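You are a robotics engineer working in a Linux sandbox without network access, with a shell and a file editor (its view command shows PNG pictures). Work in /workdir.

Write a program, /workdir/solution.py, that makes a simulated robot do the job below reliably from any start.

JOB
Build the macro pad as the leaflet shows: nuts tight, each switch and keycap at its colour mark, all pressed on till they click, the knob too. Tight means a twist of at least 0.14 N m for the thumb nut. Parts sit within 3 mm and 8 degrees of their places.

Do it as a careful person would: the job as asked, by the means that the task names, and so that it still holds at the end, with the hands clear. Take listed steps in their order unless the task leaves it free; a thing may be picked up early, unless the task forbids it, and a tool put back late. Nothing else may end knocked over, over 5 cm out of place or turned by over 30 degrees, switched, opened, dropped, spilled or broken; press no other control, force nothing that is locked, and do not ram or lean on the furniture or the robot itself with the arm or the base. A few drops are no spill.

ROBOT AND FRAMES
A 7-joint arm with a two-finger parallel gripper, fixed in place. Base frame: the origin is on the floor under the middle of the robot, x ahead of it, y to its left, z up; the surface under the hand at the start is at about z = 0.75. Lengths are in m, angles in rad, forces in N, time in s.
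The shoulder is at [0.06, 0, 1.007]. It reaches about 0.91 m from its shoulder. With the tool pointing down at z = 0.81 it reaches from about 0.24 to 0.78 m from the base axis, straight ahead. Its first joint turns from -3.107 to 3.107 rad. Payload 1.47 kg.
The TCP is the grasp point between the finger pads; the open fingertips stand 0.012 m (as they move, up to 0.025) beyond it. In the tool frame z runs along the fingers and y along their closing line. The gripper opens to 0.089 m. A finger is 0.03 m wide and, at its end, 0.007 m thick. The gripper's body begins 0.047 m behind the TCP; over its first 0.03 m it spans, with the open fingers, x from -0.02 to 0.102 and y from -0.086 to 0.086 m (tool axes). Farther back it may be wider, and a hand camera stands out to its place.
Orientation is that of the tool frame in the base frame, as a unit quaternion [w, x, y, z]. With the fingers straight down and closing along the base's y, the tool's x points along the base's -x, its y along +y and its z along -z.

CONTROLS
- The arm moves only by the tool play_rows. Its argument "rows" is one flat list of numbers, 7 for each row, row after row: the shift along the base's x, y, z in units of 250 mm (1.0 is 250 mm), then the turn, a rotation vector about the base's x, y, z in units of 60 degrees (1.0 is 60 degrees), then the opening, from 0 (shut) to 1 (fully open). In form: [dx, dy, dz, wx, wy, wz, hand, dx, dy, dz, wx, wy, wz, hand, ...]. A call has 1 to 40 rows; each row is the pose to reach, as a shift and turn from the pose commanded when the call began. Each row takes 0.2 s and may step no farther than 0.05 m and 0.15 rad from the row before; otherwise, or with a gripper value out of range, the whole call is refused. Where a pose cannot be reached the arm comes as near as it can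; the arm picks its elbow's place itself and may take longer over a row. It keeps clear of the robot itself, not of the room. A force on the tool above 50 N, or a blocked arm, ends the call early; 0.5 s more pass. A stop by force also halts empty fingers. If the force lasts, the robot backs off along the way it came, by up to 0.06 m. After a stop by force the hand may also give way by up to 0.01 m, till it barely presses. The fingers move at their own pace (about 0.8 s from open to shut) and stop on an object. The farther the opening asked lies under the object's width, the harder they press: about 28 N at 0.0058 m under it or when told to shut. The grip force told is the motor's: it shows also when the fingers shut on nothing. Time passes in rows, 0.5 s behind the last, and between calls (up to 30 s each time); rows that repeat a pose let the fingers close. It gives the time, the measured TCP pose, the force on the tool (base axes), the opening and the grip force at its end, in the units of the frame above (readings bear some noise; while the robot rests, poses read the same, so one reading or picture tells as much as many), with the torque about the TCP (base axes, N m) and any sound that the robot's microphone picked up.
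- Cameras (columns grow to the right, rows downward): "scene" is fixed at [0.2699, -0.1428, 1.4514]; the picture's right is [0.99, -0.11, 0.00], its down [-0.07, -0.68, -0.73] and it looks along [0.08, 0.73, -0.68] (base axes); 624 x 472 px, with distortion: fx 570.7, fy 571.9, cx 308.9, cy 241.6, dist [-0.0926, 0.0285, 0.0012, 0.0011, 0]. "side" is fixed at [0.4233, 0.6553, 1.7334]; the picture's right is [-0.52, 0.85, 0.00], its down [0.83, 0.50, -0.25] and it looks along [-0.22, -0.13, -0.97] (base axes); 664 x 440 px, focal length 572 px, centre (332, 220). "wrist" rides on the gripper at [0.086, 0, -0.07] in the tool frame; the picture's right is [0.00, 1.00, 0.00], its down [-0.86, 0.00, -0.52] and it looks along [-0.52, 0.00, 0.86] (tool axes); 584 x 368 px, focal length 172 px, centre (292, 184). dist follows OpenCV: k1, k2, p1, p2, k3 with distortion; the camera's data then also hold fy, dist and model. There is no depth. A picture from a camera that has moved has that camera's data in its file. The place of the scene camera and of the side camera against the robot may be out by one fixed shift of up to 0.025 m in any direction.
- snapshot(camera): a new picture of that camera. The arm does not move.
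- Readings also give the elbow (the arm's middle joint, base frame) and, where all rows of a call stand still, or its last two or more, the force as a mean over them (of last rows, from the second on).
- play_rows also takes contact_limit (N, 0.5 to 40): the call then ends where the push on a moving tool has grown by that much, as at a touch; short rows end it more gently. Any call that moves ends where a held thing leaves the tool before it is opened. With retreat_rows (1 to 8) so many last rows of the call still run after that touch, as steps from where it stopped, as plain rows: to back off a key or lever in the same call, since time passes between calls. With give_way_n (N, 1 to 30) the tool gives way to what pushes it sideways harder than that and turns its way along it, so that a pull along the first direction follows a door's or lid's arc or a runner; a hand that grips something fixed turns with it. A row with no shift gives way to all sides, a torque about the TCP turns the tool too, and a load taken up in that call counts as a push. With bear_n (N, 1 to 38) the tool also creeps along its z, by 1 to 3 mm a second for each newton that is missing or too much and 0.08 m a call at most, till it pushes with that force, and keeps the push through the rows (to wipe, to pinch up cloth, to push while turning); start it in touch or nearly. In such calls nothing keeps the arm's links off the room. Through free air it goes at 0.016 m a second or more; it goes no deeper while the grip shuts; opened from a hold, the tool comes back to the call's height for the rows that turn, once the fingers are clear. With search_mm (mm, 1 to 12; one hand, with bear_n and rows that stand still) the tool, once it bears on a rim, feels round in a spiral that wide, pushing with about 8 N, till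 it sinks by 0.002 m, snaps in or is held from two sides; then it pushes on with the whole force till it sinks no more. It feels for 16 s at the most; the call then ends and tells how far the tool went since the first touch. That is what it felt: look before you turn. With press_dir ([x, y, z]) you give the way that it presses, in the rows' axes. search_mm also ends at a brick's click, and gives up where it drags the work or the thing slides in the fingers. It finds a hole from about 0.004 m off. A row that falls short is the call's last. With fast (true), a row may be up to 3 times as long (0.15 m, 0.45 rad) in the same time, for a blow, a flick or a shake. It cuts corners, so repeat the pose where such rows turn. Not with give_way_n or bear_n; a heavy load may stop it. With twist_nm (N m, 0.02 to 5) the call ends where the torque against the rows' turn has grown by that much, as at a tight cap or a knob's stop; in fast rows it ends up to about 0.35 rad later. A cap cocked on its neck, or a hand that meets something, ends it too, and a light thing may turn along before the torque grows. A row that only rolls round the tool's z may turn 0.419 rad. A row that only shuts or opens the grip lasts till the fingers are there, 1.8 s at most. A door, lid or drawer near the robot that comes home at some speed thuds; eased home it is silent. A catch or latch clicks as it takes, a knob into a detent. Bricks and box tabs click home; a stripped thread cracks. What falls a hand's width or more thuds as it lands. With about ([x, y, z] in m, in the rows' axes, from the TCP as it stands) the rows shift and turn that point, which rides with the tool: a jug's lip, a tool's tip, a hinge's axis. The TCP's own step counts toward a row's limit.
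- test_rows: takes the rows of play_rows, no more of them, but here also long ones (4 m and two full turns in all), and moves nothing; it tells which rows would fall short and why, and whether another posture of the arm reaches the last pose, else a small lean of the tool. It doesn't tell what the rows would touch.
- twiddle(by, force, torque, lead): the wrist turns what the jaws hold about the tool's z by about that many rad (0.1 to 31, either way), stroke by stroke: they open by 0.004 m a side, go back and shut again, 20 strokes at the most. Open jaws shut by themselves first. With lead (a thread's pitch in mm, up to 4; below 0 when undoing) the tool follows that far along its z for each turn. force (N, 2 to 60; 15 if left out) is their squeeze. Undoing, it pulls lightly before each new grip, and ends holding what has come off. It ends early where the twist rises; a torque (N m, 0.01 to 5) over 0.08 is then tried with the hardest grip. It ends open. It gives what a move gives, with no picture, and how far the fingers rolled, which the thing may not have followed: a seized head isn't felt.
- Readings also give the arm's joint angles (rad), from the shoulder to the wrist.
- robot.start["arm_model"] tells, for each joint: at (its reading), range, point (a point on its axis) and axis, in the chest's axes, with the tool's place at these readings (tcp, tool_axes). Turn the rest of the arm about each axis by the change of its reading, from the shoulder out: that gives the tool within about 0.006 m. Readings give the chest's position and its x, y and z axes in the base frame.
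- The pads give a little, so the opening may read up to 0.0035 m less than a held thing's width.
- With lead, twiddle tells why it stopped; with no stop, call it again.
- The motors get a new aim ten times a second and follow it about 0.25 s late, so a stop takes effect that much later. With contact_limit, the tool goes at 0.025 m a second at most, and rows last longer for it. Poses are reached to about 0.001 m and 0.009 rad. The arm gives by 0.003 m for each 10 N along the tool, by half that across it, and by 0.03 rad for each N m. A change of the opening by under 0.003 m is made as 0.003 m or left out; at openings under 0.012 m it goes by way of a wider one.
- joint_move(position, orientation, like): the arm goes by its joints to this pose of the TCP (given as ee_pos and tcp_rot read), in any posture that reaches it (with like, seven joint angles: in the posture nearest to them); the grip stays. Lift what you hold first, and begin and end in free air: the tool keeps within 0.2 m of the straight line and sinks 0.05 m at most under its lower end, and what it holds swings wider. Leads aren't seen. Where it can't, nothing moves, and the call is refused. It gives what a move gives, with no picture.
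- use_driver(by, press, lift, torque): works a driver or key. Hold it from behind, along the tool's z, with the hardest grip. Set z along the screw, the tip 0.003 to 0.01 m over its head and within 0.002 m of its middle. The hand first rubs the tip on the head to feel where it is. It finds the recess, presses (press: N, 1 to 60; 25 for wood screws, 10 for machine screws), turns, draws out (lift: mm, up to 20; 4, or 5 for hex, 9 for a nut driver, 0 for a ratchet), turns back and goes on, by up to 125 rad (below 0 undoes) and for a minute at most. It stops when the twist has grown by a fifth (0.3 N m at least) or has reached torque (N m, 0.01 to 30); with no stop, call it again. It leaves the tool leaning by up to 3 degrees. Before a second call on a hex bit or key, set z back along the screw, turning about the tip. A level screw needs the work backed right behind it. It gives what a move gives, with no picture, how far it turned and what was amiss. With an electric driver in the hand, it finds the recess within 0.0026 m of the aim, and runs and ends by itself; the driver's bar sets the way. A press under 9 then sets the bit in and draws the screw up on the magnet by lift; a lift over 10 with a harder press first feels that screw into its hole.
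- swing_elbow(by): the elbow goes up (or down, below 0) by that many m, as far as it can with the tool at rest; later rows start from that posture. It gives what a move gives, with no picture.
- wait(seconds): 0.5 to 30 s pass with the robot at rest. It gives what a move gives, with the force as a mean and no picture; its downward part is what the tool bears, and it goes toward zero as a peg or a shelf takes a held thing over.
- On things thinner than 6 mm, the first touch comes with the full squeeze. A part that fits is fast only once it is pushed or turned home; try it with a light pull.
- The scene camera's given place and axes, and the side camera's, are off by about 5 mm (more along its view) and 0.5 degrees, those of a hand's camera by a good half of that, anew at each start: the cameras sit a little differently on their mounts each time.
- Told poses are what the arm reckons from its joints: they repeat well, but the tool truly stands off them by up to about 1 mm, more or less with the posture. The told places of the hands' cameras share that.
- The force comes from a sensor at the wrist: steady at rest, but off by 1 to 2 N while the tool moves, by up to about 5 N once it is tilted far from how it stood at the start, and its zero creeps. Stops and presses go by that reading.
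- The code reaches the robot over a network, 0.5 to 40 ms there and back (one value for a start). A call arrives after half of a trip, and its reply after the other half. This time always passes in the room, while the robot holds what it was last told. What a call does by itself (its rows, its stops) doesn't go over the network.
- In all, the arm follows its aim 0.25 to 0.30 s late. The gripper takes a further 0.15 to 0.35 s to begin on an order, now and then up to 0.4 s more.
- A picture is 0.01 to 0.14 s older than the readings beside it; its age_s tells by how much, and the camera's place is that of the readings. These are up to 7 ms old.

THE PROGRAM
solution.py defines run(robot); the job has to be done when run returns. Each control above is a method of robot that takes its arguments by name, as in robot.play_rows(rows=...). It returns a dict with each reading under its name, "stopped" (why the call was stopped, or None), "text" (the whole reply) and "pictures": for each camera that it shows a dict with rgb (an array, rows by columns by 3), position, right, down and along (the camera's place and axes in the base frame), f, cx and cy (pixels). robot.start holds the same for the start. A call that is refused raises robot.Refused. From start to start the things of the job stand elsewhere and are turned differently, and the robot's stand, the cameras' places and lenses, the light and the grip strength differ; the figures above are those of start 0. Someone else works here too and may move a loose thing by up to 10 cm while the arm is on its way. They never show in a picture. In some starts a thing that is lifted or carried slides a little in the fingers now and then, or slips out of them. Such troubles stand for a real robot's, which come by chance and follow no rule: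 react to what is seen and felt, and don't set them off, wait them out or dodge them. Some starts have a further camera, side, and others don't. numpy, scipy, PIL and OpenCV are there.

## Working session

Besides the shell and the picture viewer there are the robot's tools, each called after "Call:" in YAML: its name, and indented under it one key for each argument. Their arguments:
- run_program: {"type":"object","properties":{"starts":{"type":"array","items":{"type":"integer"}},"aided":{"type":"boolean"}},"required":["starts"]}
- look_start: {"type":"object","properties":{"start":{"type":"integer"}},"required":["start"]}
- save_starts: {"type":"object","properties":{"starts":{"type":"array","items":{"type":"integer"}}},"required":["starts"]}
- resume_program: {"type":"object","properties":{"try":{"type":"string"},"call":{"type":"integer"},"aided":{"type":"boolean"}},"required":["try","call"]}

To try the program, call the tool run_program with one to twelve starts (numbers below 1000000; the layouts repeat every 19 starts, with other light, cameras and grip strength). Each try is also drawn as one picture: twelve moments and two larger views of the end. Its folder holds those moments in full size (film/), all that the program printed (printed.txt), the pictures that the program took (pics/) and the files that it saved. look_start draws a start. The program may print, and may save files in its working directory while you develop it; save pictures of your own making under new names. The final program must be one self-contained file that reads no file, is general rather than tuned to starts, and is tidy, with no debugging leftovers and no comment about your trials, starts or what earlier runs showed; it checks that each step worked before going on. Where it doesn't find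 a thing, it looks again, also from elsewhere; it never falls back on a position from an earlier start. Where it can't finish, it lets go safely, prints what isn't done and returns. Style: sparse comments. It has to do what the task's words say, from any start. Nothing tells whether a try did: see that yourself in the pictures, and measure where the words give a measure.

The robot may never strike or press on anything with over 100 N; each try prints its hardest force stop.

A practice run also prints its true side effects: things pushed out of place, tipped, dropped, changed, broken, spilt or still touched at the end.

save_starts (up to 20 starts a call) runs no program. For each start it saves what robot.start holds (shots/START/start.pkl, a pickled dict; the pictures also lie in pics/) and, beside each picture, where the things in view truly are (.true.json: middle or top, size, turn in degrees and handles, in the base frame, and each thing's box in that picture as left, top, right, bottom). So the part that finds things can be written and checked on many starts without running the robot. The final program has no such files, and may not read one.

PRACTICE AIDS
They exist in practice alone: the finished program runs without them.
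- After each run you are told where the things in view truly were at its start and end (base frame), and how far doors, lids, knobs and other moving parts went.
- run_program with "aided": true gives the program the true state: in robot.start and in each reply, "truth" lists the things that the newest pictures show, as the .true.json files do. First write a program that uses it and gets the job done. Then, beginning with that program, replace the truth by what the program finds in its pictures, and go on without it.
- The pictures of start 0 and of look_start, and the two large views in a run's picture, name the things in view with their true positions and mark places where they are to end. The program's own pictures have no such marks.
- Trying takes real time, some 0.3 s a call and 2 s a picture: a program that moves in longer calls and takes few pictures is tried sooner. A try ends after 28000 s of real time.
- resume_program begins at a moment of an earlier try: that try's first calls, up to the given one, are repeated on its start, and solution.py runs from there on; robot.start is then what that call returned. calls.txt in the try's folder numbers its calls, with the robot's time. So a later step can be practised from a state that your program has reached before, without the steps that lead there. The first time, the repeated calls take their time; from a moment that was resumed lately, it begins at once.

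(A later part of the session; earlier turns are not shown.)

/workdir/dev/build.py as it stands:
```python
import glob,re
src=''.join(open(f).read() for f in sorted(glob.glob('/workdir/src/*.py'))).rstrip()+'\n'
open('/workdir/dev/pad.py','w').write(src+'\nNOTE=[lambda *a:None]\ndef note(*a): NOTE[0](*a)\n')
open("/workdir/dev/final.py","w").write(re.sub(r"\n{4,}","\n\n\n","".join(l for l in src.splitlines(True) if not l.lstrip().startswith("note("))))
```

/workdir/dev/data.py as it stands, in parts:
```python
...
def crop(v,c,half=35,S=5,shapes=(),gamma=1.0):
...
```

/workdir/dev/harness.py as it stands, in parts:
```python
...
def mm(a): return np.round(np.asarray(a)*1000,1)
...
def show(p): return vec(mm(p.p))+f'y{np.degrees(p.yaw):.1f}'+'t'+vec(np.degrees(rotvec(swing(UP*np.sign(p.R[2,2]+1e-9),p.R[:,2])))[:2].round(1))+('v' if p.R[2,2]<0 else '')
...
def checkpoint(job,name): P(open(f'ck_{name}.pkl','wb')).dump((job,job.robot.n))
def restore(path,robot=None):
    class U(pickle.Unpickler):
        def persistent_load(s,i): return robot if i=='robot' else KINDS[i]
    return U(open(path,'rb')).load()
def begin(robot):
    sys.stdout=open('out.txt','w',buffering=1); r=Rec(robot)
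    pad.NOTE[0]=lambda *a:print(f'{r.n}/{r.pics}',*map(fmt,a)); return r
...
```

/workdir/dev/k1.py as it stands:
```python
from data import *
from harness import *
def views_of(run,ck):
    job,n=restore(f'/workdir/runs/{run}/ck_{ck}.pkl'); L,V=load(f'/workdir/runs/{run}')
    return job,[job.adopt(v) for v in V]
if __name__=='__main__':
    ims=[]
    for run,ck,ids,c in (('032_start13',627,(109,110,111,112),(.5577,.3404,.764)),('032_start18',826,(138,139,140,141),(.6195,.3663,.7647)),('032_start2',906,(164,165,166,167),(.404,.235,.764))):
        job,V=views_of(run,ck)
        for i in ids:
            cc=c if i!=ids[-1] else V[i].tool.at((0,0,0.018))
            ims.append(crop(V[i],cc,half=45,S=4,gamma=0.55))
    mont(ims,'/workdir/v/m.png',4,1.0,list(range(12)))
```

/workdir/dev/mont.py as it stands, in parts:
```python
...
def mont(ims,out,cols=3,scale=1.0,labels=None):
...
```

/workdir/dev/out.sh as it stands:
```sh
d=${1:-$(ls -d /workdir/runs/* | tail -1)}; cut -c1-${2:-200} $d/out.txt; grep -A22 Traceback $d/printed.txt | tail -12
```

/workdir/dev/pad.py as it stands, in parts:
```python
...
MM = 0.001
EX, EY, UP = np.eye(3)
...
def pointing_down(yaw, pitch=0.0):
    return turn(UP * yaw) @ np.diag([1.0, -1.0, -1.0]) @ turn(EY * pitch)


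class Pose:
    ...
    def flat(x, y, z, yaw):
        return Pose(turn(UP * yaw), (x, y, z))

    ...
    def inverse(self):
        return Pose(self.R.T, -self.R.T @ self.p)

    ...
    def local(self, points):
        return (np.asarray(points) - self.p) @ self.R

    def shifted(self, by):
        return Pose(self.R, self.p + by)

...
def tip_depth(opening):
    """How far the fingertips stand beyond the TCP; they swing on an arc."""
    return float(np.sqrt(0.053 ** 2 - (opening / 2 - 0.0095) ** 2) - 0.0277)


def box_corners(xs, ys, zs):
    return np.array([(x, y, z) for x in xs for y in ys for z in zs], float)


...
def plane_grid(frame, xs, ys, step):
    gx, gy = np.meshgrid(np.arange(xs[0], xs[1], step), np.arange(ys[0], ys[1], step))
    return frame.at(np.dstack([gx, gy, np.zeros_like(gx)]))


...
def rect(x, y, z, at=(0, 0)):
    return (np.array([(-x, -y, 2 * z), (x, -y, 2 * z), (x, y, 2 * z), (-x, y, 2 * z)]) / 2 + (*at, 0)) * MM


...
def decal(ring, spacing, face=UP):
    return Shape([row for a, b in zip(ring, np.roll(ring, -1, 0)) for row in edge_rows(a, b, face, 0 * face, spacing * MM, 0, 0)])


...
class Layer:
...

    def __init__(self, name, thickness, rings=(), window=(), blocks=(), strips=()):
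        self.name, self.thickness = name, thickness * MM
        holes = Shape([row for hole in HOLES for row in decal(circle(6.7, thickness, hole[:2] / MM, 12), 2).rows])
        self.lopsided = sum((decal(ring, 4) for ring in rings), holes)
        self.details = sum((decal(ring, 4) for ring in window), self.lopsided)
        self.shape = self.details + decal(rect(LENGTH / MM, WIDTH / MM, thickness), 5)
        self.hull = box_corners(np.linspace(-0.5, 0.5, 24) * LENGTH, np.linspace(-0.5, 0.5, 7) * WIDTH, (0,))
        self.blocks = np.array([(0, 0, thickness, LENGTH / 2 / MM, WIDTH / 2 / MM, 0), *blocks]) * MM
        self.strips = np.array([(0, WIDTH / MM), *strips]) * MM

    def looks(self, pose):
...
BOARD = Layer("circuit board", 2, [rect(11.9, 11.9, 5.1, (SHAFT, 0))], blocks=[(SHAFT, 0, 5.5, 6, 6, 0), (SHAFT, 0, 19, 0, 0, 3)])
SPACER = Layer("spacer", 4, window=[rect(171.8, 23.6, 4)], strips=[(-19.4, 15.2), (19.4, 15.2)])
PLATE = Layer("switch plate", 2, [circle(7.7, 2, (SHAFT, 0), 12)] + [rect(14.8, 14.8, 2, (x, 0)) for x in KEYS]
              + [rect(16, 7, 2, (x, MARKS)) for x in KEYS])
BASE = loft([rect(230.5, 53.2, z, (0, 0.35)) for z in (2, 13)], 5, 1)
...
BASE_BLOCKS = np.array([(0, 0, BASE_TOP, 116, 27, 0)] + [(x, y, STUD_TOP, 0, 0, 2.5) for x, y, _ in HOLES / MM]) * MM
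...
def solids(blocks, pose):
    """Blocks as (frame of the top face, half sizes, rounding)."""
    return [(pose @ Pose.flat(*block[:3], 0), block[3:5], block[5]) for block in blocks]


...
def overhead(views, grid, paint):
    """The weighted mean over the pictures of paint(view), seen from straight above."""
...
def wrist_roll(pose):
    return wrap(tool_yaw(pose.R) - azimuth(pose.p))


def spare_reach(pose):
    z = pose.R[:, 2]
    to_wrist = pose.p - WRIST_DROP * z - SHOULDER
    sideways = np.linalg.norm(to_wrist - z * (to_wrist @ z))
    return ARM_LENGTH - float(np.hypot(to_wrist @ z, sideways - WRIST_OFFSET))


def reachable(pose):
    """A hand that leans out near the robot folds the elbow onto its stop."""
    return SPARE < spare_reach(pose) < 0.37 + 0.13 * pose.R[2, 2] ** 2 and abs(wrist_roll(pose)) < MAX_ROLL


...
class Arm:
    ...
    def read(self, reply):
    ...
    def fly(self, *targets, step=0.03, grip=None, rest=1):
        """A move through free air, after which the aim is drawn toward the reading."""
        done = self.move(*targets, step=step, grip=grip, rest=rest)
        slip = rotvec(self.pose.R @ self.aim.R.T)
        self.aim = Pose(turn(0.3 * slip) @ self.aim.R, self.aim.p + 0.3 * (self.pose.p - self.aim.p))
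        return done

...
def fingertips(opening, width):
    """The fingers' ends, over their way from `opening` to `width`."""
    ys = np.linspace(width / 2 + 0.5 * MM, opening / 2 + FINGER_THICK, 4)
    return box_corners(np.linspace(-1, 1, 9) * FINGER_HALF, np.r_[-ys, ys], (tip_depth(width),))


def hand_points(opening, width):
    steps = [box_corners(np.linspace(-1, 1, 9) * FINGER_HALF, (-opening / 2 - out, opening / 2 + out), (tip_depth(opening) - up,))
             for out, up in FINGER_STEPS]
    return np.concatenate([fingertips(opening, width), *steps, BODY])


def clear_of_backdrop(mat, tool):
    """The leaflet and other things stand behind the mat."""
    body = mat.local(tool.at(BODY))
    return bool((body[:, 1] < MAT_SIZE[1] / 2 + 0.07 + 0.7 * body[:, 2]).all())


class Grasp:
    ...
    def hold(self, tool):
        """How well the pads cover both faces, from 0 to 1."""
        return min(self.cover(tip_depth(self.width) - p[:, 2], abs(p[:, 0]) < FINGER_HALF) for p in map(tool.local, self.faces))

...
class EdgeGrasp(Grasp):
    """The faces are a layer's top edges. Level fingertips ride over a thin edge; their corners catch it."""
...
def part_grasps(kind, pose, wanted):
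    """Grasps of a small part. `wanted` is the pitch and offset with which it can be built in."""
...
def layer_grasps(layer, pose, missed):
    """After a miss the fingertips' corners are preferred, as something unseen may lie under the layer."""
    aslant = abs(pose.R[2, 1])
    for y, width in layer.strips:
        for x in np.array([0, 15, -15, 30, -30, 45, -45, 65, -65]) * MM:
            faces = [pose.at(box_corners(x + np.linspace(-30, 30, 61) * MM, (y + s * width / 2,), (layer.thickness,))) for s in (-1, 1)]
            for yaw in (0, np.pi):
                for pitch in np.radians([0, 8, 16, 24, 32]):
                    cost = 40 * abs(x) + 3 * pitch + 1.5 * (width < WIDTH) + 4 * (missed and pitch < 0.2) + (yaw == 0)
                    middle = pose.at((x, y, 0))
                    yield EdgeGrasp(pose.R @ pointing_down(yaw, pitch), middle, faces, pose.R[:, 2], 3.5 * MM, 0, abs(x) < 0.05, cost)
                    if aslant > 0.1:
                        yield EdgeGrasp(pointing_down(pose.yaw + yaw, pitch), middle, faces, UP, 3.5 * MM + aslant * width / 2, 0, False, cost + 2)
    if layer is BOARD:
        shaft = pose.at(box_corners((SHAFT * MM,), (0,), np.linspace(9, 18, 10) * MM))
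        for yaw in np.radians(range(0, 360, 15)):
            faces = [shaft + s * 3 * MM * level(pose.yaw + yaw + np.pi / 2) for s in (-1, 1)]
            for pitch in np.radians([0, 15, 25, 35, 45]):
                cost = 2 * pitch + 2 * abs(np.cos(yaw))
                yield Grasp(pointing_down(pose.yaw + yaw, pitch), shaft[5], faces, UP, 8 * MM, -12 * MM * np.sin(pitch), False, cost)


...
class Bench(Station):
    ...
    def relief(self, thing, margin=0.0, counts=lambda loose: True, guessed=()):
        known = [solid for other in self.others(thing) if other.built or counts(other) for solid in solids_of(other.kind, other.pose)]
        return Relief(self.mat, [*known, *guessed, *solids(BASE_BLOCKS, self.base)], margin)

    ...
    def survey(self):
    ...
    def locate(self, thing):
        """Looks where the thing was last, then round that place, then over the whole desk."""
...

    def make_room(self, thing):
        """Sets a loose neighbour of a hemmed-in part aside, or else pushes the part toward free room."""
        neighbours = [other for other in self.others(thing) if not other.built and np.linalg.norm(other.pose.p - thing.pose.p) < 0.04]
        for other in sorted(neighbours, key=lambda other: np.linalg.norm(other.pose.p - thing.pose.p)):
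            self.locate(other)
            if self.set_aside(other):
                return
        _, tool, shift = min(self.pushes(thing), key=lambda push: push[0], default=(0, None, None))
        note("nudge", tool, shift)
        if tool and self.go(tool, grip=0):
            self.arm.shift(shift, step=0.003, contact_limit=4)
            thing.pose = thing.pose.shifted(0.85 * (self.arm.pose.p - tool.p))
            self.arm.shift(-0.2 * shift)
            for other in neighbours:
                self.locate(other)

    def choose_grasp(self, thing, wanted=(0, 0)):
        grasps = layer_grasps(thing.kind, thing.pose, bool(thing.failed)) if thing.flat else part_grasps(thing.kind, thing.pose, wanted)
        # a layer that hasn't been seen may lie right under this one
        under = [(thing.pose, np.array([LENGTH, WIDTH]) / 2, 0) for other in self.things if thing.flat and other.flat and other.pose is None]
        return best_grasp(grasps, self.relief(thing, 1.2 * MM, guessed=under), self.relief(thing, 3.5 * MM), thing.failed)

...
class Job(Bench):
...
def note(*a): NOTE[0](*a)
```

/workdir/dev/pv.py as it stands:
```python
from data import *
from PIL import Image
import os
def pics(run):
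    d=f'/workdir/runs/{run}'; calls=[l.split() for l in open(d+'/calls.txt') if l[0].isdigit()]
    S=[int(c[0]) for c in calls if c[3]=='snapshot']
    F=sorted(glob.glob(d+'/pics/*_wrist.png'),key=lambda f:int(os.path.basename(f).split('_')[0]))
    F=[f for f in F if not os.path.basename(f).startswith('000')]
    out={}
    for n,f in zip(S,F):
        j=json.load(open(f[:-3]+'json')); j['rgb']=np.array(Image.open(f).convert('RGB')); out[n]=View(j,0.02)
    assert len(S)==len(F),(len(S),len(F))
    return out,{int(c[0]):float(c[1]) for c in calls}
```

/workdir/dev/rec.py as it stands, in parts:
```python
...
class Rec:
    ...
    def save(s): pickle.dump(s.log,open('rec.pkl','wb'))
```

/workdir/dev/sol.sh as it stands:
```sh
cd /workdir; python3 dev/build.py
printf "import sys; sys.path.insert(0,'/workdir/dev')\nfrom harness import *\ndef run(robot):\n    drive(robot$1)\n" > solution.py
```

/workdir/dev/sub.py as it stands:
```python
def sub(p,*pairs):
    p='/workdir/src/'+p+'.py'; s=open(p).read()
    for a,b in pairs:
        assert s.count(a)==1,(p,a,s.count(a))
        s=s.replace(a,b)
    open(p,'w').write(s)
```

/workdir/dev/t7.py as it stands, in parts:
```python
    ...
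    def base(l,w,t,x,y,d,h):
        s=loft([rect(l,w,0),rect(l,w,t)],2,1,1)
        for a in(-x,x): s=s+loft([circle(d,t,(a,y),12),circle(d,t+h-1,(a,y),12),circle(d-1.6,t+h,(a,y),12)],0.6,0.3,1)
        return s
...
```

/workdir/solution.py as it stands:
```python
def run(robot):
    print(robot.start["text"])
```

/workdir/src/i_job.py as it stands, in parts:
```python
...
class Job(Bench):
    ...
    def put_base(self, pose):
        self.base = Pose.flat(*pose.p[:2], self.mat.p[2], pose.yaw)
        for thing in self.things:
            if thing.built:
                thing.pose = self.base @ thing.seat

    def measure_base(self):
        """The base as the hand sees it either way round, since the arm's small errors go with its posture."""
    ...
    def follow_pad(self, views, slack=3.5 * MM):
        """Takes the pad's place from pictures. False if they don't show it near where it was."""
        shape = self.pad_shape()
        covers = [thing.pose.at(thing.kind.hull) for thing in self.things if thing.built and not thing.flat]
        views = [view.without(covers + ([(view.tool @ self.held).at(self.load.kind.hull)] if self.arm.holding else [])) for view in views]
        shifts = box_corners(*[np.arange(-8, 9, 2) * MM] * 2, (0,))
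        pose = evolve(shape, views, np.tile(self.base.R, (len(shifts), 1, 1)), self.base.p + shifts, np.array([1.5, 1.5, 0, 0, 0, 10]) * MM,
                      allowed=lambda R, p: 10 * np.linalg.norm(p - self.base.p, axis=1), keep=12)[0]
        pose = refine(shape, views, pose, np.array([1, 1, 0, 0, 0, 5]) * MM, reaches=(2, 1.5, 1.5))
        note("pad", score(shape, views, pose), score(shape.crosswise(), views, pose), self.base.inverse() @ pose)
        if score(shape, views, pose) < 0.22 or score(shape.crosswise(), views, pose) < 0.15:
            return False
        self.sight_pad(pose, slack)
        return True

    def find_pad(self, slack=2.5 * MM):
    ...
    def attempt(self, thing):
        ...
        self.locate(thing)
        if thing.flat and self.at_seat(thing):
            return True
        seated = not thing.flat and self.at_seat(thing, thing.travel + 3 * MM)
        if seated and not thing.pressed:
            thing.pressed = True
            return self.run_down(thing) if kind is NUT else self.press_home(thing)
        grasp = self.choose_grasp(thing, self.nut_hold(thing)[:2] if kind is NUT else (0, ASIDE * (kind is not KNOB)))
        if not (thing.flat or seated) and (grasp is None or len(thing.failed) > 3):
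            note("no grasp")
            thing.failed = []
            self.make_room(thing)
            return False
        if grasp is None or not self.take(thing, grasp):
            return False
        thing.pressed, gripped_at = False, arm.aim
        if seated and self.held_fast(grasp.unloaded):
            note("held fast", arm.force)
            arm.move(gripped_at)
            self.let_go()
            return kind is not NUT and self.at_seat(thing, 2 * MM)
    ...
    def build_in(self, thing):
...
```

```bash
cd /workdir/dev && cat > z17.py <<'E'
from pv import *
P,T=pics('062_start314')
ims=[cv2.resize(P[k].raw.astype(np.uint8),None,fx=1,fy=1) for k in (152,155,157,163)]
mont(ims,'/workdir/v/m.png',2,1.0,[152,155,157,163])
print(' '.join(f"{k}:{T[k]-T[k-1]:.1f}{'S' if k in P else ''}" for k in range(144,160)))
P,T=pics('062_start310')
ims=[crop(P[k],(0.313,0.486,0.761),half=40,S=4,gamma=0.8) for k in (310,312,315,322,325,335)]
mont(ims,'/workdir/v/m2.png',3,1.0,[310,312,315,322,325,335])
print(' '.join(f"{k}:{T[k]-T[k-1]:.1f}{'S' if k in P else ''}" for k in range(270,336)))
E
python3 z17.py
```

```text
144:1.7 145:0.0S 146:2.1 147:1.3 148:1.2 149:1.3 150:2.8 151:0.9 152:0.0S 153:1.7 154:1.8 155:0.0S 156:3.5 157:0.0S 158:12.1 159:0.0S
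270:0.0S 271:2.0 272:1.1 273:1.2 274:1.3 275:3.5 276:1.6 277:0.0S 278:1.0 279:3.1 280:0.0S 281:1.7 282:0.1S 283:1.7 284:0.0S 285:1.7 286:0.1S 287:1.7 288:0.0S 289:4.7 290:1.6 291:0.0S 292:1.2 293:2.5 294:0.1S 295:3.5 296:0.0S 297:1.8 298:0.0S 299:3.6 300:0.0S 301:3.0 302:1.7 303:0.0S 304:2.0 305:1.3 306:1.2 307:1.3 308:2.5 309:2.1 310:0.0S 311:3.6 312:0.0S 313:4.5 314:1.7 315:0.0S 316:2.3 317:1.6 318:0.9 319:1.3 320:0.0S 321:3.6 322:0.0S 323:3.2 324:1.7 325:0.0S 326:2.1 327:1.5 328:0.9 329:1.6 330:0.0S 331:3.5 332:0.0S 333:1.4 334:1.6 335:0.0S
```

View /workdir/v/m.png

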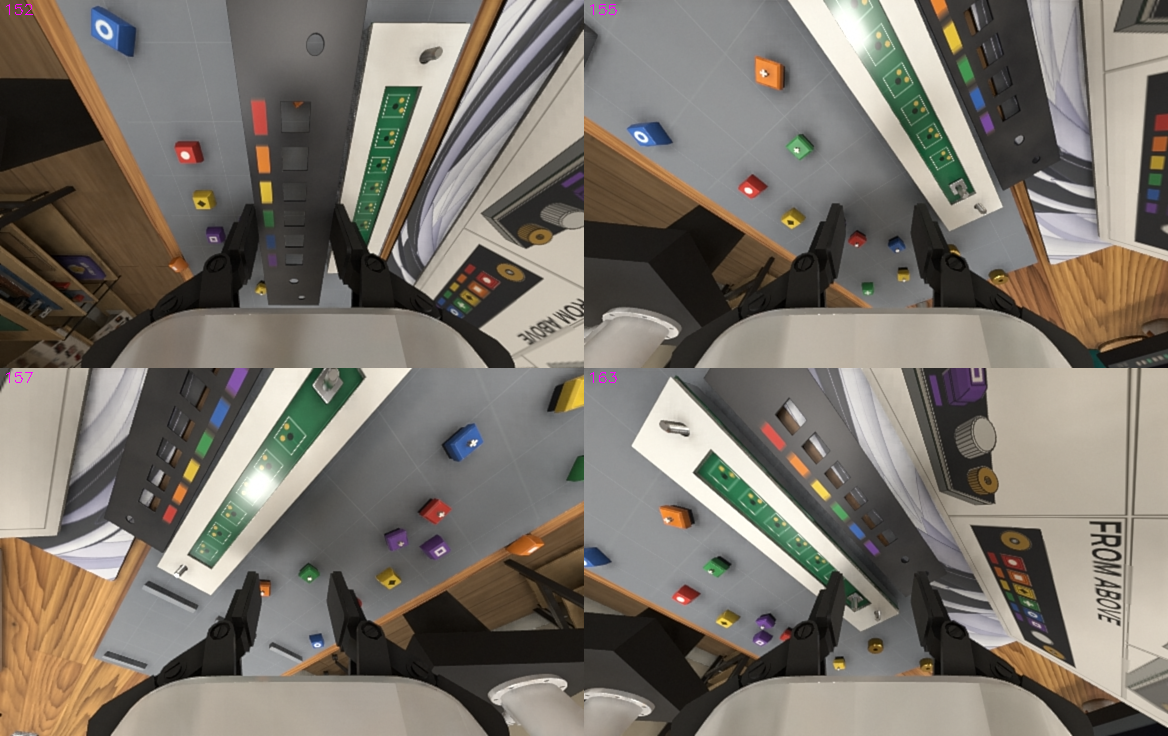

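View /workdir/v/m2.png

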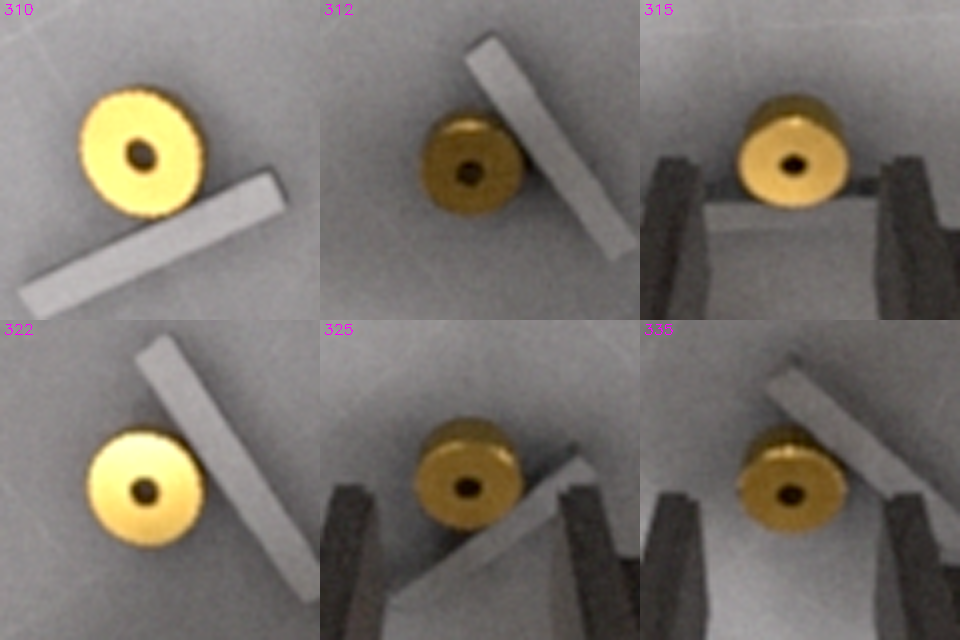

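```bash
cd /workdir/dev && cat > z18.py <<'E'
from k1 import *
import re
ims=[];names=[]
for run in sorted(glob.glob('/workdir/runs/05[0-8]_*/out.txt')):
    t=open(run).read().splitlines()
    # sweeps after the layers are on
    idx=[i for i,l in enumerate(t) if 'BUILT switch plate' in l]
    if not idx: continue
    prev=None
    for l in t[idx[0]:]:
        m=re.match(r'(\d+)/(\d+) ',l)
        if m:
            p=int(m.group(2))
            if prev is not None and p-prev>=10 and 'resume' not in open(run[:-7]+'solution.py').read():
                d=run.split('/')[3]; ck=sorted(int(f.split('ck_')[1][:-4]) for f in glob.glob(run[:-7]+'ck_*'))[-1]
                job,V=views_of(d,ck); V=V[prev:p]
                g=plane_grid(job.mat.shifted(0.007*UP),(-0.36,0.0),(-0.15,0.15),0.001)
                near=[v for v in V if job.mat.local(v.camera.p)[0]<0]
                im=np.dstack([overhead(near,g,lambda v:np.ascontiguousarray(v.rgb[...,c]))[0] for c in range(3)])
                ims.append(np.clip(im*1.3,0,255).astype(np.uint8)[::-1]); names.append(d[4:]); break
            prev=p
    if len(ims)>=9: break
mont(ims,'/workdir/v/m.png',3,1.0,names)
E
python3 z18.py
```

```text
(no output)
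```

View /workdir/v/m.png

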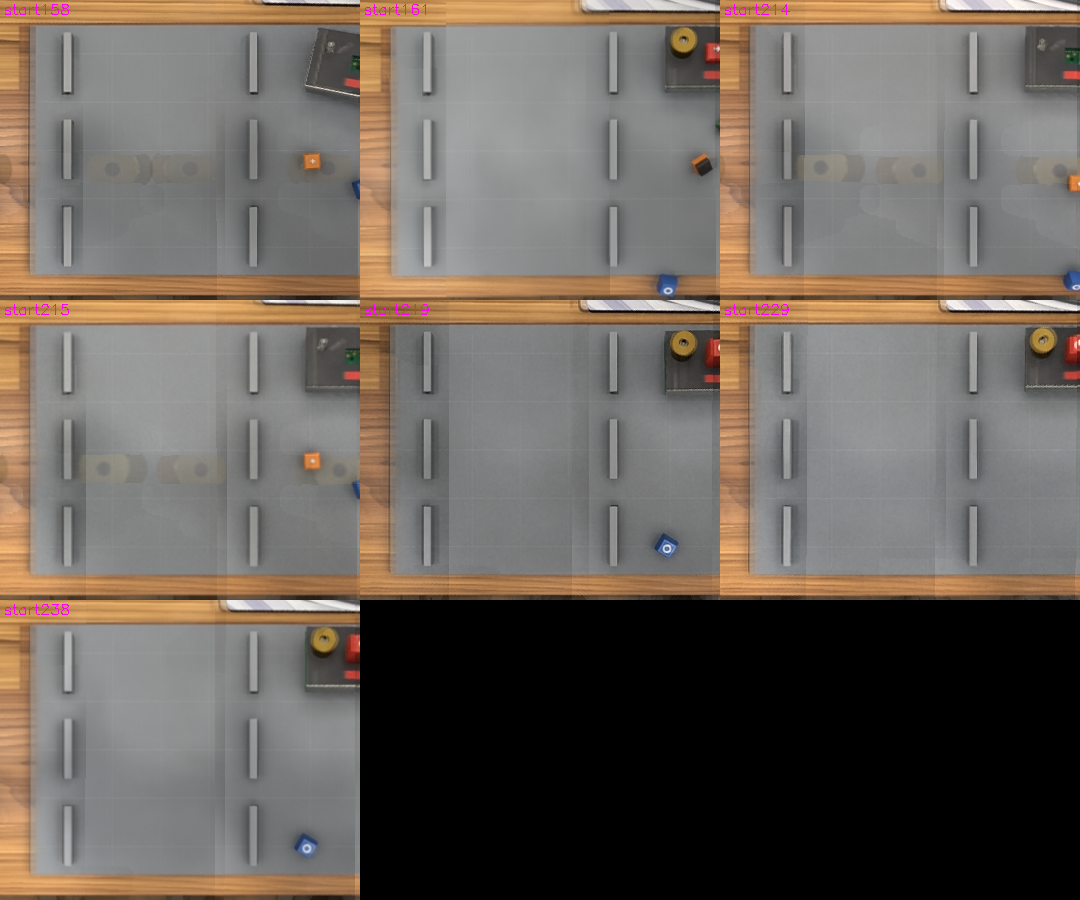

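```bash
cd /workdir/dev && python3 - <<'E'
from sub import sub
sub('e_parts',("""MAT_OUTLINE = decal(""","""# the bars on the mat on which the layers are laid out
RESTS = np.array([(x, y, 8, 3.5, 29.5, 0) for x in (-292.5, -106.5) for y in (-87, 0, 87)]) * MM
MAT_OUTLINE = decal("""))
sub('h_bench',("""    def relief(self, thing, margin=0.0, counts=lambda loose: True, guessed=()):
""","""    def relief(self, thing, margin=0.0, counts=lambda loose: True, guessed=(), rests=RESTS):
"""),
("""[*known, *guessed, *solids(BASE_BLOCKS, self.base)], margin)""","""[*known, *guessed, *solids(BASE_BLOCKS, self.base), *solids(rests, self.mat)], margin)"""),
("""        small, whole, now = self.relief(thing, 0.014, lambda loose: not loose.flat), self.relief(thing), self.arm.aim @ self.held
""","""        small, whole = self.relief(thing, 0.014, lambda loose: not loose.flat, rests=()), self.relief(thing, rests=())
        now = self.arm.aim @ self.held
"""))
E
cat >> harness.py <<'E'
def adopt_state(robot,base,built,then=None):
    """dev: picks the job up in the middle of a try that left no checkpoint"""
    robot=begin(robot); job=Job(robot)
    job.arm.fly(job.arm.aim.shifted(0.15*UP))
    robot.start=dict(robot.start); robot.start['pictures']={c:robot.snapshot(camera=c)['pictures'][c] for c in('scene','wrist')}
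    keep=pad.find_base; pad.find_base=lambda views,mat,layers:(1,Pose.flat(*base[:2],mat.p[2],np.radians(base[2])))
    job.survey(); pad.find_base=keep
    for i in built: job.things[i].built=True
    job.put_base(job.base); job.bases=[job.base]*2
    if then: then(job)
    checkpoint(job,robot.n); print('CK',robot.n); robot.save()
E
cd ..; python3 dev/build.py; cat > solution.py <<'E'
import sys; sys.path.insert(0,'/workdir/dev')
from harness import *
def then(job):
    job.measure_base(); t=job.things[2]; job.locate(t); print('plate',show(t.pose),show(job.mat.inverse()@t.pose),show(job.mat.inverse()@job.base),job.choose_grasp(t))
def run(robot):
    adopt_state(robot,(0.495,0.481,-45),(0,1),then)
E
```

```text
(no output)
```

Call:
resume_program:
  try: "062_start314"
  call: 157

```text
start 314: the program ran to its end; ended at 284 s after 43 calls; force stops 0; side effects: none; picture: runs/067_start314/film.png
truly, at the start (base frame, m): circuit board middle [0.269, 0.708, 0.771], turned 37.0 degrees; spacer frame middle [0.277, 0.446, 0.764], turned 118.0 degrees; switch plate middle [0.251, 0.605, 0.765], turned -45.0 degrees; thumb nut middle [0.583, 0.329, 0.761], turned 114.0 degrees; thumb nut middle [0.672, 0.29, 0.761], turned 52.0 degrees; red key switch middle [0.465, 0.338, 0.764], turned 58.0 degrees; orange key switch middle [0.39, 0.491, 0.764], turned 172.0 degrees; yellow key switch middle [0.535, 0.278, 0.764], turned -165.0 degrees; green key switch middle [0.407, 0.442, 0.764], turned -45.0 degrees; blue key switch middle [0.513, 0.336, 0.764], turned -45.0 degrees; purple key switch middle [0.441, 0.363, 0.764], turned -65.0 degrees; red keycap middle [0.357, 0.392, 0.761], turned -45.0 degrees; orange keycap middle [0.424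, 0.236, 0.759], turned -13.0 degrees; yellow keycap middle [0.392, 0.357, 0.761], turned -45.0 degrees; green keycap middle [0.492, 0.231, 0.761], turned -77.0 degrees; blue keycap middle [0.285, 0.432, 0.761], turned 14.0 degrees
truly, at the end (base frame, m): circuit board middle [0.495, 0.482, 0.779], turned -45.0 degrees; spacer frame middle [0.495, 0.48, 0.774], turned -45.0 degrees; switch plate middle [0.539, 0.525, 0.756], turned -44.0 degrees; thumb nut middle [0.583, 0.329, 0.761], turned 114.0 degrees; thumb nut middle [0.672, 0.29, 0.761], turned 51.0 degrees; red key switch middle [0.465, 0.338, 0.764], turned 58.0 degrees; orange key switch middle [0.39, 0.491, 0.764], turned 172.0 degrees; yellow key switch middle [0.535, 0.278, 0.764], turned -165.0 degrees; green key switch middle [0.407, 0.442, 0.764], turned -45.0 degrees; blue key switch middle [0.513, 0.336, 0.764], turned -45.0 degrees; purple key switch middle [0.441, 0.363, 0.764], turned -65.0 degrees; red keycap middle [0.357, 0.392, 0.761], turned -45.0 degrees; orange keycap middle [0.424, 0.236, 0.759], turned -14.0 degrees; yellow keycap middle [0.392, 0.357, 0.761], turned -45.0 degrees; green keycap middle [0.492, 0.231, 0.761], turned -77.0 degrees; blue keycap middle [0.285, 0.432, 0.761], turned 14.0 degrees
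```

```bash
cd /workdir && bash dev/out.sh runs/067_start314 170 | grep -v "  #" | tail -16; tail -3 runs/067_start314/calls.txt
```

```text
3/2 mat [404 436 756]y-45.0t[0 0]
30/14 mat [392.6 463.5 755.3]y-45.0t[0 0] 0.77 [-2 0.8 -4.7]y0.0t[0.1 0.1]
30/14 circuit board 0.67 [509.9 495.2 753.2]y-45.4t[-10.8 10.5]
30/14 spacer 0.87 [495.1 480.4 771]y-45.1t[0.4 -0.6]
30/14 switch plate 0.47 [541.7 527.5 752.6]y-45.4t[-5.8 4.8]
30/14 base 1 [495 481 755.3]y-45.0t[0 0]
30/14 missing []
39/18 pad 0.85 0.76 [0.7 -0.5 0]y-0.1t[0 0]
39/18 bases [495.5 479.6 755.2]y-45.1t[0 0] [495 480.6 755.4]y-45.3t[0 0] 0.20
43/20 confirm switch plate 0.60 [539.4 524.6 754.3]y-43.9t[-1.9 2.2]
plate [539.4 524.6 754.4]y-43.9t[-1.9 2.2] [60.5 147 -0.9]y1.1t[-2.9 0.2] [60.7 84.3 0]y-0.1t[0 0] None
CK 43
198 280.7 s snapshot
199 284.2 s play_rows
200 284.2 s snapshot
```

```bash
cd /workdir/dev && python3 - <<'E'
from sub import sub
sub('h_bench',("""    def make_room(self, thing):
""",'''    def drags(self, thing):
        """Ways to slide a layer by pressing on its top, as (cost, tool at the start, shift)."""
        start, relief, hand = thing.pose, self.relief(thing), hand_points(0, 0)
        hull, tight = start.at(thing.kind.hull), self.relief(thing, 1.5 * MM)
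        for x, y, _ in box_corners((0, 0.05, -0.05, 0.1, -0.1, 0.14, -0.14), (0, 0.025, -0.025), (0,))[1:]:
            shift = start.R @ (x, y, 0) * (1, 1, 0)
            steps = np.linspace(0, 1, 15)[:, None, None] * shift
            if relief.gap(hull + steps).min() < min(0, relief.gap(hull)) - 3 * MM or self.mat.local(hull + shift)[:, 1].min() < -0.13:
                continue
            tools = [Pose(pointing_down(start.yaw + yaw), start.at((0.03 * np.sign(x), side, thing.kind.thickness)) + UP * (tip_depth(0) + 4 * MM))
                     for yaw in np.arange(4) * np.pi / 2 for side in thing.kind.strips[-2:, 0]]
            tools = [tool for tool in tools if tight.gap(tool.at(hand) + steps).min() > 0
                     and all(reachable(pose) and clear_of_backdrop(self.mat, pose) for pose in (tool, tool.shifted(shift)))]
            if tools:
                moved = copy.copy(thing)
                moved.pose = start.shifted(shift)
                grasp = self.choose_grasp(thing, pose=start.shifted(shift))
                if grasp:
                    yield grasp.cost + 10 * np.linalg.norm(shift), min(tools, key=lambda tool: abs(wrist_roll(tool))), shift

    def drag(self, thing):
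        """Slides a hemmed-in layer to where the fingers get round it."""
        _, tool, shift = min(self.drags(thing), key=lambda drag: drag[0], default=(0, None, None))
        note("drag", tool, shift)
        if tool and self.go(tool, grip=0) and not self.arm.shift(-0.01 * UP, step=0.002, contact_limit=3):
            self.arm.shift(shift, step=0.006, bear_n=5)
            thing.pose = thing.pose.shifted((self.arm.pose.p - tool.p) * (1, 1, 0))
            note("dragged", self.arm.pose.p - tool.p, self.arm.force, self.arm.stopped)

    def make_room(self, thing):
'''),
("""                moved = copy.copy(thing)
                moved.pose = start.shifted(shift)
""",""),
("""    def choose_grasp(self, thing, wanted=(0, 0)):
        grasps = layer_grasps(thing.kind, thing.pose, bool(thing.failed)) if thing.flat else part_grasps(thing.kind, thing.pose, wanted)
""","""    def choose_grasp(self, thing, wanted=(0, 0), pose=None):
        pose = pose or thing.pose
        grasps = layer_grasps(thing.kind, pose, bool(thing.failed)) if thing.flat else part_grasps(thing.kind, pose, wanted)
"""))
sub('i_job',("""        if not (thing.flat or seated) and (grasp is None or len(thing.failed) > 3):
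            note("no grasp")
            thing.failed = []
            self.make_room(thing)
""","""        if not seated and (grasp is None or len(thing.failed) > 3):
            note("no grasp")
            thing.failed = []
            (self.drag if thing.flat else self.make_room)(thing)
"""))
E
cd ..; bash dev/sol.sh ",resume='067_start314/ck_43.pkl',until=3"; cd dev; cat > z19.py <<'E'
from k1 import *
job,n=restore('/workdir/runs/067_start314/ck_43.pkl'); t=job.things[2]; t0=time.time()
for c,tool,sh in job.drags(t): print(round(c,2),show(job.mat.inverse()@tool),mm(sh@job.mat.R))
print(time.time()-t0)
E
python3 z19.py
```

```text
0.3195829391479492
```

```bash
cd /workdir/dev; cat > z19.py <<'E'
from k1 import *
job,n=restore('/workdir/runs/067_start314/ck_43.pkl'); thing=job.things[2]; self=job
start, relief, hand = thing.pose, self.relief(thing), hand_points(0, 0)
hull, tight = start.at(thing.kind.hull), self.relief(thing, 1.5 * MM)
print(relief.gap(hull))
for x,y in ((0.1,0),(-0.1,0),(0.14,0),(-0.14,0),(0,0.025),(-0.14,0.025)):
    shift = start.R @ (x, y, 0) * (1, 1, 0); steps = np.linspace(0, 1, 15)[:, None, None] * shift
    tools = [Pose(pointing_down(start.yaw + yaw), start.at((0.03 * np.sign(x), 0, thing.kind.thickness)) + UP * (tip_depth(0) + 4 * MM)) for yaw in np.arange(4) * np.pi / 2]
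    g=self.choose_grasp(thing,pose=start.shifted(shift))
    print(x,y,mm(relief.gap(hull+steps).min()),[(float(mm(tight.gap(t.at(hand)+steps).min())),int(reachable(t)),int(reachable(t.shifted(shift))),int(clear_of_backdrop(self.mat,t))) for t in tools],g and g.cost, mm(spare_reach(tools[0])))
E
python3 z19.py
```

```text
0.0
0.1 0 0.0 [(11.0, 1, 0, 1), (11.0, 1, 0, 1), (11.0, 1, 0, 1), (11.0, 0, 0, 1)] None 13.3
-0.1 0 -0.4 [(11.3, 1, 0, 1), (5.3, 1, 0, 1), (11.3, 1, 0, 1), (5.3, 0, 0, 1)] None 11.7
0.14 0 0.0 [(11.0, 1, 0, 1), (11.0, 1, 0, 1), (11.0, 1, 0, 1), (11.0, 0, 0, 1)] None 13.3
-0.14 0 -0.4 [(11.3, 1, 0, 1), (5.3, 1, 0, 1), (11.3, 1, 0, 1), (5.3, 0, 0, 1)] None 11.7
0 0.025 0.0 [(11.1, 1, 0, 1), (5.1, 1, 0, 1), (11.1, 1, 0, 1), (5.1, 0, 0, 1)] None 13.1
-0.14 0.025 0.0 [(11.3, 1, 0, 1), (5.3, 1, 0, 1), (11.3, 1, 0, 1), (5.3, 0, 0, 1)] None 11.7
```

```bash
cd /workdir/dev && python3 - <<'E'
from sub import sub
import re
s=open('/workdir/src/h_bench.py').read()
a=s.index("    def drags(self"); b=s.index("    def make_room(self")
open('/workdir/src/h_bench.py','w').write(s[:a]+s[b:])
sub('h_bench',("""    def choose_grasp(self, thing, wanted=(0, 0), pose=None):
        pose = pose or thing.pose
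        grasps = layer_grasps(thing.kind, pose, bool(thing.failed)) if thing.flat else part_grasps(thing.kind, pose, wanted)
""","""    def choose_grasp(self, thing, wanted=(0, 0)):
        grasps = layer_grasps(thing.kind, thing.pose, bool(thing.failed)) if thing.flat else part_grasps(thing.kind, thing.pose, wanted)
"""))
sub('i_job',("""        if not seated and (grasp is None or len(thing.failed) > 3):
            note("no grasp")
            thing.failed = []
            (self.drag if thing.flat else self.make_room)(thing)
""","""        if not (thing.flat or seated) and (grasp is None or len(thing.failed) > 3):
            note("no grasp")
            thing.failed = []
            self.make_room(thing)
"""))
sub('e_parts',("""    `strips` (middle, width) are what the fingers can close on.\"\"\"""","""    The fingers can close on `strips` along it and on `ribs` across it, both as (middle, width).\"\"\""""),
("blocks=(), strips=()):","blocks=(), strips=(), ribs=()):"),
("""        self.strips = np.array([(0, WIDTH / MM), *strips]) * MM
""","""        self.strips, self.ribs = np.array([(0, WIDTH / MM), *strips]) * MM, np.array(ribs) * MM
"""),
("strips=[(-19.4, 15.2), (19.4, 15.2)])","strips=[(-19.4, 15.2), (19.4, 15.2)], ribs=[(-101, 30.1), (101, 30.1)])"),
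("""              + [rect(16, 7, 2, (x, MARKS)) for x in KEYS])""","""              + [rect(16, 7, 2, (x, MARKS)) for x in KEYS], ribs=[(6.25, 52.7), (-5, 30.2)])"""))
sub('f_grasp',("""    if layer is BOARD:
""","""    # the fingertips' corners fit into the openings, for a layer that is hemmed in or far out
    for x, width in layer.ribs:
        faces = [pose.at(box_corners((x + s * width / 2,), np.linspace(-30, 30, 61) * MM, (layer.thickness,))) for s in (-1, 1)]
        for yaw in (np.pi / 2, -np.pi / 2):
            for pitch in np.radians([24, 32, 40]):
                R = pose.R @ pointing_down(yaw, pitch)
                yield EdgeGrasp(R, pose.at((x, 0, 0)), faces, pose.R[:, 2], 2 * MM, -13 * MM, False, 4 + 40 * abs(x) + pitch)
    if layer is BOARD:
"""))
E
cd ..; bash dev/sol.sh ",resume='067_start314/ck_43.pkl',until=3"; cd dev; cat > z19.py <<'E'
from k1 import *
job,n=restore('/workdir/runs/067_start314/ck_43.pkl'); t=job.things[2]
g=job.choose_grasp(t); print(g.cost,g.hold(g.tool),g.width,g.opening,show(t.pose.inverse()@g.tool))
tips=t.pose.local(g.tool.at(fingertips(g.opening,g.opening))); print(mm(tips[tips[:,2]<0.002]))
E
python3 z19.py
```

```text
12.618879020478639 0.35 0.030200000000000195 0.040200000000000194 [-5 2.1 27.1]y90.0t[24 -0]v
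[[-25.6  -2.2  -1.3]
 [-27.9  -2.2  -1.3]
 [-30.1  -2.2  -1.3]
 [-32.4  -2.2  -1.3]
 [ 15.6  -2.2  -1.3]
 [ 17.9  -2.2  -1.3]
 [ 20.1  -2.2  -1.3]
 [ 22.4  -2.2  -1.3]
 [-25.6   1.4   0.3]
 [-27.9   1.4   0.3]
 [-30.1   1.4   0.3]
 [-32.4   1.4   0.3]
 [ 15.6   1.4   0.3]
 [ 17.9   1.4   0.3]
 [ 20.1   1.4   0.3]
 [ 22.4   1.4   0.3]
 [-25.6   4.9   1.9]
 [-27.9   4.9   1.9]
 [-30.1   4.9   1.9]
 [-32.4   4.9   1.9]
 [ 15.6   4.9   1.9]
 [ 17.9   4.9   1.9]
 [ 20.1   4.9   1.9]
 [ 22.4   4.9   1.9]]
```

Call:
resume_program:
  try: "067_start314"
  call: 200

```text
start 314: the program ran to its end; ended at 351 s after 47 calls; force stops 0; side effects: none; picture: runs/068_start314/film.png
truly, at the start (base frame, m): circuit board middle [0.269, 0.708, 0.771], turned 37.0 degrees; spacer frame middle [0.277, 0.446, 0.764], turned 118.0 degrees; switch plate middle [0.251, 0.605, 0.765], turned -45.0 degrees; thumb nut middle [0.583, 0.329, 0.761], turned 114.0 degrees; thumb nut middle [0.672, 0.29, 0.761], turned 52.0 degrees; red key switch middle [0.465, 0.338, 0.764], turned 58.0 degrees; orange key switch middle [0.39, 0.491, 0.764], turned 172.0 degrees; yellow key switch middle [0.535, 0.278, 0.764], turned -165.0 degrees; green key switch middle [0.407, 0.442, 0.764], turned -45.0 degrees; blue key switch middle [0.513, 0.336, 0.764], turned -45.0 degrees; purple key switch middle [0.441, 0.363, 0.764], turned -65.0 degrees; red keycap middle [0.357, 0.392, 0.761], turned -45.0 degrees; orange keycap middle [0.424, 0.236, 0.759], turned -13.0 degrees; yellow keycap middle [0.392, 0.357, 0.761], turned -45.0 degrees; green keycap middle [0.492, 0.231, 0.761], turned -77.0 degrees; blue keycap middle [0.285, 0.432, 0.761], turned 14.0 degrees
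truly, at the end (base frame, m): circuit board middle [0.495, 0.481, 0.779], turned -45.0 degrees; spacer frame middle [0.495, 0.48, 0.774], turned -45.0 degrees; switch plate middle [0.495, 0.48, 0.777], turned -45.0 degrees; thumb nut middle [0.583, 0.329, 0.761], turned 114.0 degrees; thumb nut middle [0.672, 0.29, 0.761], turned 51.0 degrees; red key switch middle [0.465, 0.338, 0.764], turned 58.0 degrees; orange key switch middle [0.39, 0.491, 0.764], turned 172.0 degrees; yellow key switch middle [0.535, 0.278, 0.764], turned -165.0 degrees; green key switch middle [0.407, 0.442, 0.764], turned -45.0 degrees; blue key switch middle [0.513, 0.336, 0.764], turned -45.0 degrees; purple key switch middle [0.441, 0.363, 0.764], turned -65.0 degrees; red keycap middle [0.357, 0.392, 0.761], turned -45.0 degrees; orange keycap middle [0.423, 0.235, 0.759], turned -15.0 degrees; yellow keycap middle [0.392, 0.357, 0.761], turned -45.0 degrees; green keycap middle [0.492, 0.231, 0.761], turned -77.0 degrees; blue keycap middle [0.285, 0.432, 0.761], turned 14.0 degrees
```

```bash
cd /workdir && bash dev/out.sh runs/068_start314 170 | tail -40
```

```text
-- switch plate call 43 0s
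47/2 confirm switch plate 0.62 [539.2 524.7 754.3]y-44.0t[-1.5 1.8]
47/2 grasp False 12.62 0.35 30.2m 40.2m [-5 2.1 27.1]y90.0t[24 0]v
50/3 hover 0.59 [0.1 0.2 0]y0.0t[-0 -0]
52/3 gripped 30.4m [0.7 -1.1 1.7] 0.2m
55/4 in hand 0.65 [-0.3 -0.4 0.5]y0.0t[-0.2 -0.4]
55/4 set down [277.4 527.9 791.7]y46.0t[17.8 -16.9]v
-- switch plate call 61 20s
65/6 confirm switch plate 0.71 [279.7 523.3 762.3]y-44.1t[-2.1 -2.7]
65/6 grasp True 0.60 1.00 54.0m 64.0m [-15 0 18.8]y-180.0t[-0 -0]v
68/7 hover 0.66 [0.2 -0 -0]y-0.0t[-0 -0]
70/7 gripped 54.1m [-0.4 -0.4 0.4] -0.6m
75/8 pad 0.91 0.91 [-0.1 0 0]y0.0t[0 0]
78/9 in hand 0.67 [0.7 0.5 -0.4]y-0.0t[2.6 0.1]
81/9 try [0 0 0]mm [0.5 0.2 -7.9]y0.1t[0.2 0.1] [0.1 -0.3 0.4] True
82/10 in hand 0.68 [-0.4 -0.1 0.3]y0.0t[-0.9 -0]
89/12 confirm switch plate 0.66 [495.5 480.3 774.7]y-45.1t[0.6 -0.4]
89/12 BUILT switch plate
ALL DONE
end 90 39s
```

```bash
cd /workdir && grep -- "^-- spacer" runs/058_start238/out.txt; head -3 runs/058_start238/calls.txt; cat >> dev/harness.py <<'E'
def ribs_only(i):
    def hook(job):
        k=job.things[i].kind; keep=k.strips; k.strips=keep[:0]; old=job.set_down
        def sd(): k.strips=keep; del job.set_down; old()
        job.set_down=sd
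        global checkpoint
        checkpoint=lambda *a:None
    return hook
E
N=$(grep -- "^-- spacer" runs/058_start238/out.txt | head -1 | awk '{print $4}'); echo $N; bash dev/sol.sh ",resume='058_start238/ck_$N.pkl',until=2,hook=ribs_only(1)"
```

```text
-- spacer call 82 140s
1 3.1 s joint_move
2 4.8 s play_rows
3 6.6 s play_rows
82
```

Call:
resume_program:
  try: "058_start238"
  call: 82

```text
start 238: the program ran to its end; ended at 194 s after 50 calls; force stops 0; side effects: none; picture: runs/069_start238/film.png
truly, at the start (base frame, m): circuit board middle [0.268, 0.708, 0.771], turned 37.0 degrees; spacer frame middle [0.276, 0.446, 0.764], turned 118.0 degrees; switch plate middle [0.251, 0.605, 0.765], turned -45.0 degrees; thumb nut middle [0.583, 0.329, 0.761], turned 114.0 degrees; thumb nut middle [0.672, 0.29, 0.761], turned 52.0 degrees; red key switch middle [0.465, 0.338, 0.764], turned 58.0 degrees; orange key switch middle [0.389, 0.492, 0.764], turned 172.0 degrees; yellow key switch middle [0.535, 0.278, 0.764], turned -165.0 degrees; green key switch middle [0.406, 0.442, 0.764], turned -45.0 degrees; blue key switch middle [0.513, 0.336, 0.764], turned -45.0 degrees; purple key switch middle [0.44, 0.363, 0.764], turned -65.0 degrees; red keycap middle [0.357, 0.393, 0.761], turned -45.0 degrees; orange keycap middle [0.424, 0.236, 0.759], turned -13.0 degrees; yellow keycap middle [0.392, 0.357, 0.761], turned -45.0 degrees; green keycap middle [0.492, 0.231, 0.761], turned -77.0 degrees; blue keycap middle [0.285, 0.432, 0.761], turned 14.0 degrees
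truly, at the end (base frame, m): circuit board middle [0.494, 0.481, 0.779], turned -45.0 degrees; spacer frame middle [0.495, 0.481, 0.774], turned -45.0 degrees; switch plate middle [0.251, 0.605, 0.765], turned -45.0 degrees; thumb nut middle [0.583, 0.329, 0.761], turned 114.0 degrees; thumb nut middle [0.672, 0.29, 0.761], turned 52.0 degrees; red key switch middle [0.465, 0.338, 0.764], turned 58.0 degrees; orange key switch middle [0.389, 0.492, 0.764], turned 172.0 degrees; yellow key switch middle [0.535, 0.278, 0.764], turned -165.0 degrees; green key switch middle [0.406, 0.442, 0.764], turned -45.0 degrees; blue key switch middle [0.513, 0.336, 0.764], turned -45.0 degrees; purple key switch middle [0.44, 0.363, 0.764], turned -65.0 degrees; red keycap middle [0.357, 0.393, 0.761], turned -45.0 degrees; orange keycap middle [0.423, 0.236, 0.759], turned -15.0 degrees; yellow keycap middle [0.392, 0.357, 0.761], turned -45.0 degrees; green keycap middle [0.492, 0.231, 0.761], turned -77.0 degrees; blue keycap middle [0.285, 0.432, 0.761], turned 14.0 degrees
```

```bash
cd /workdir && bash dev/out.sh runs/069_start238 170 | tail -30; cat > solution.py <<'E'
import sys; sys.path.insert(0,'/workdir/dev')
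from harness import *
def then(job):
    job.find_pad(0)
    t=job.things[4]; t.pose=Pose.flat(0.313,0.486,0.761,0)
    job.build_in(t)
def run(robot):
    adopt_state(robot,(0.495,0.41,-45.5),(0,1,2,3),then)
E
```

```text
-- spacer call 82 0s
86/2 confirm spacer 0.88 [276 446.5 761.2]y117.8t[1.2 3.5]
86/2 grasp False 16.46 0.35 30.1m 40.1m [-101 -1.7 28.2]y-90.0t[-24 0]v
89/3 hover 0.91 [-0.5 -0.6 0.1]y-0.1t[-0 -0]
91/3 gripped 30.0m [-0.4 -0.5 1] -0.5m
94/4 in hand 0.92 [0.2 0.1 -0.1]y-0.3t[-0.2 1.7]
94/4 set down [324.7 426.7 790.2]y44.8t[15.8 -15.7]v
-- spacer call 100 13s
104/6 confirm spacer 0.91 [251.1 497.3 762.5]y135.0t[-2.5 -2.5]
104/6 grasp True 0.0m 0.66 54.0m 64.0m [0 0 22.2]y180.0t[-0 -0]v
108/7 hover 0.91 [-0.1 -0.2 -0]y-0.0t[0 -0]
109/7 touched [-0 0.4 -1.9]mm 2.3m
111/7 gripped 54.0m [-0.3 -0.3 2.1] -1.1m
117/8 pad 0.79 0.83 [-0.6 -1 0]y-0.1t[0 0]
121/9 in hand 0.85 [0.2 0.1 1.2]y-0.2t[-0.3 0.1]
123/9 try [0 0 0]mm [-0.7 0.1 -9.4]y0.1t[-0.1 0.3] [-0.1 -0.2 -0.1] False
124/10 in hand 0.84 [-0.3 -0.1 -0.3]y0.1t[-0.1 -0.2]
131/12 confirm spacer 0.88 [495.1 480.7 770.8]y-44.9t[-0.6 0.8]
131/12 BUILT spacer
ALL DONE
end 132 34s
```

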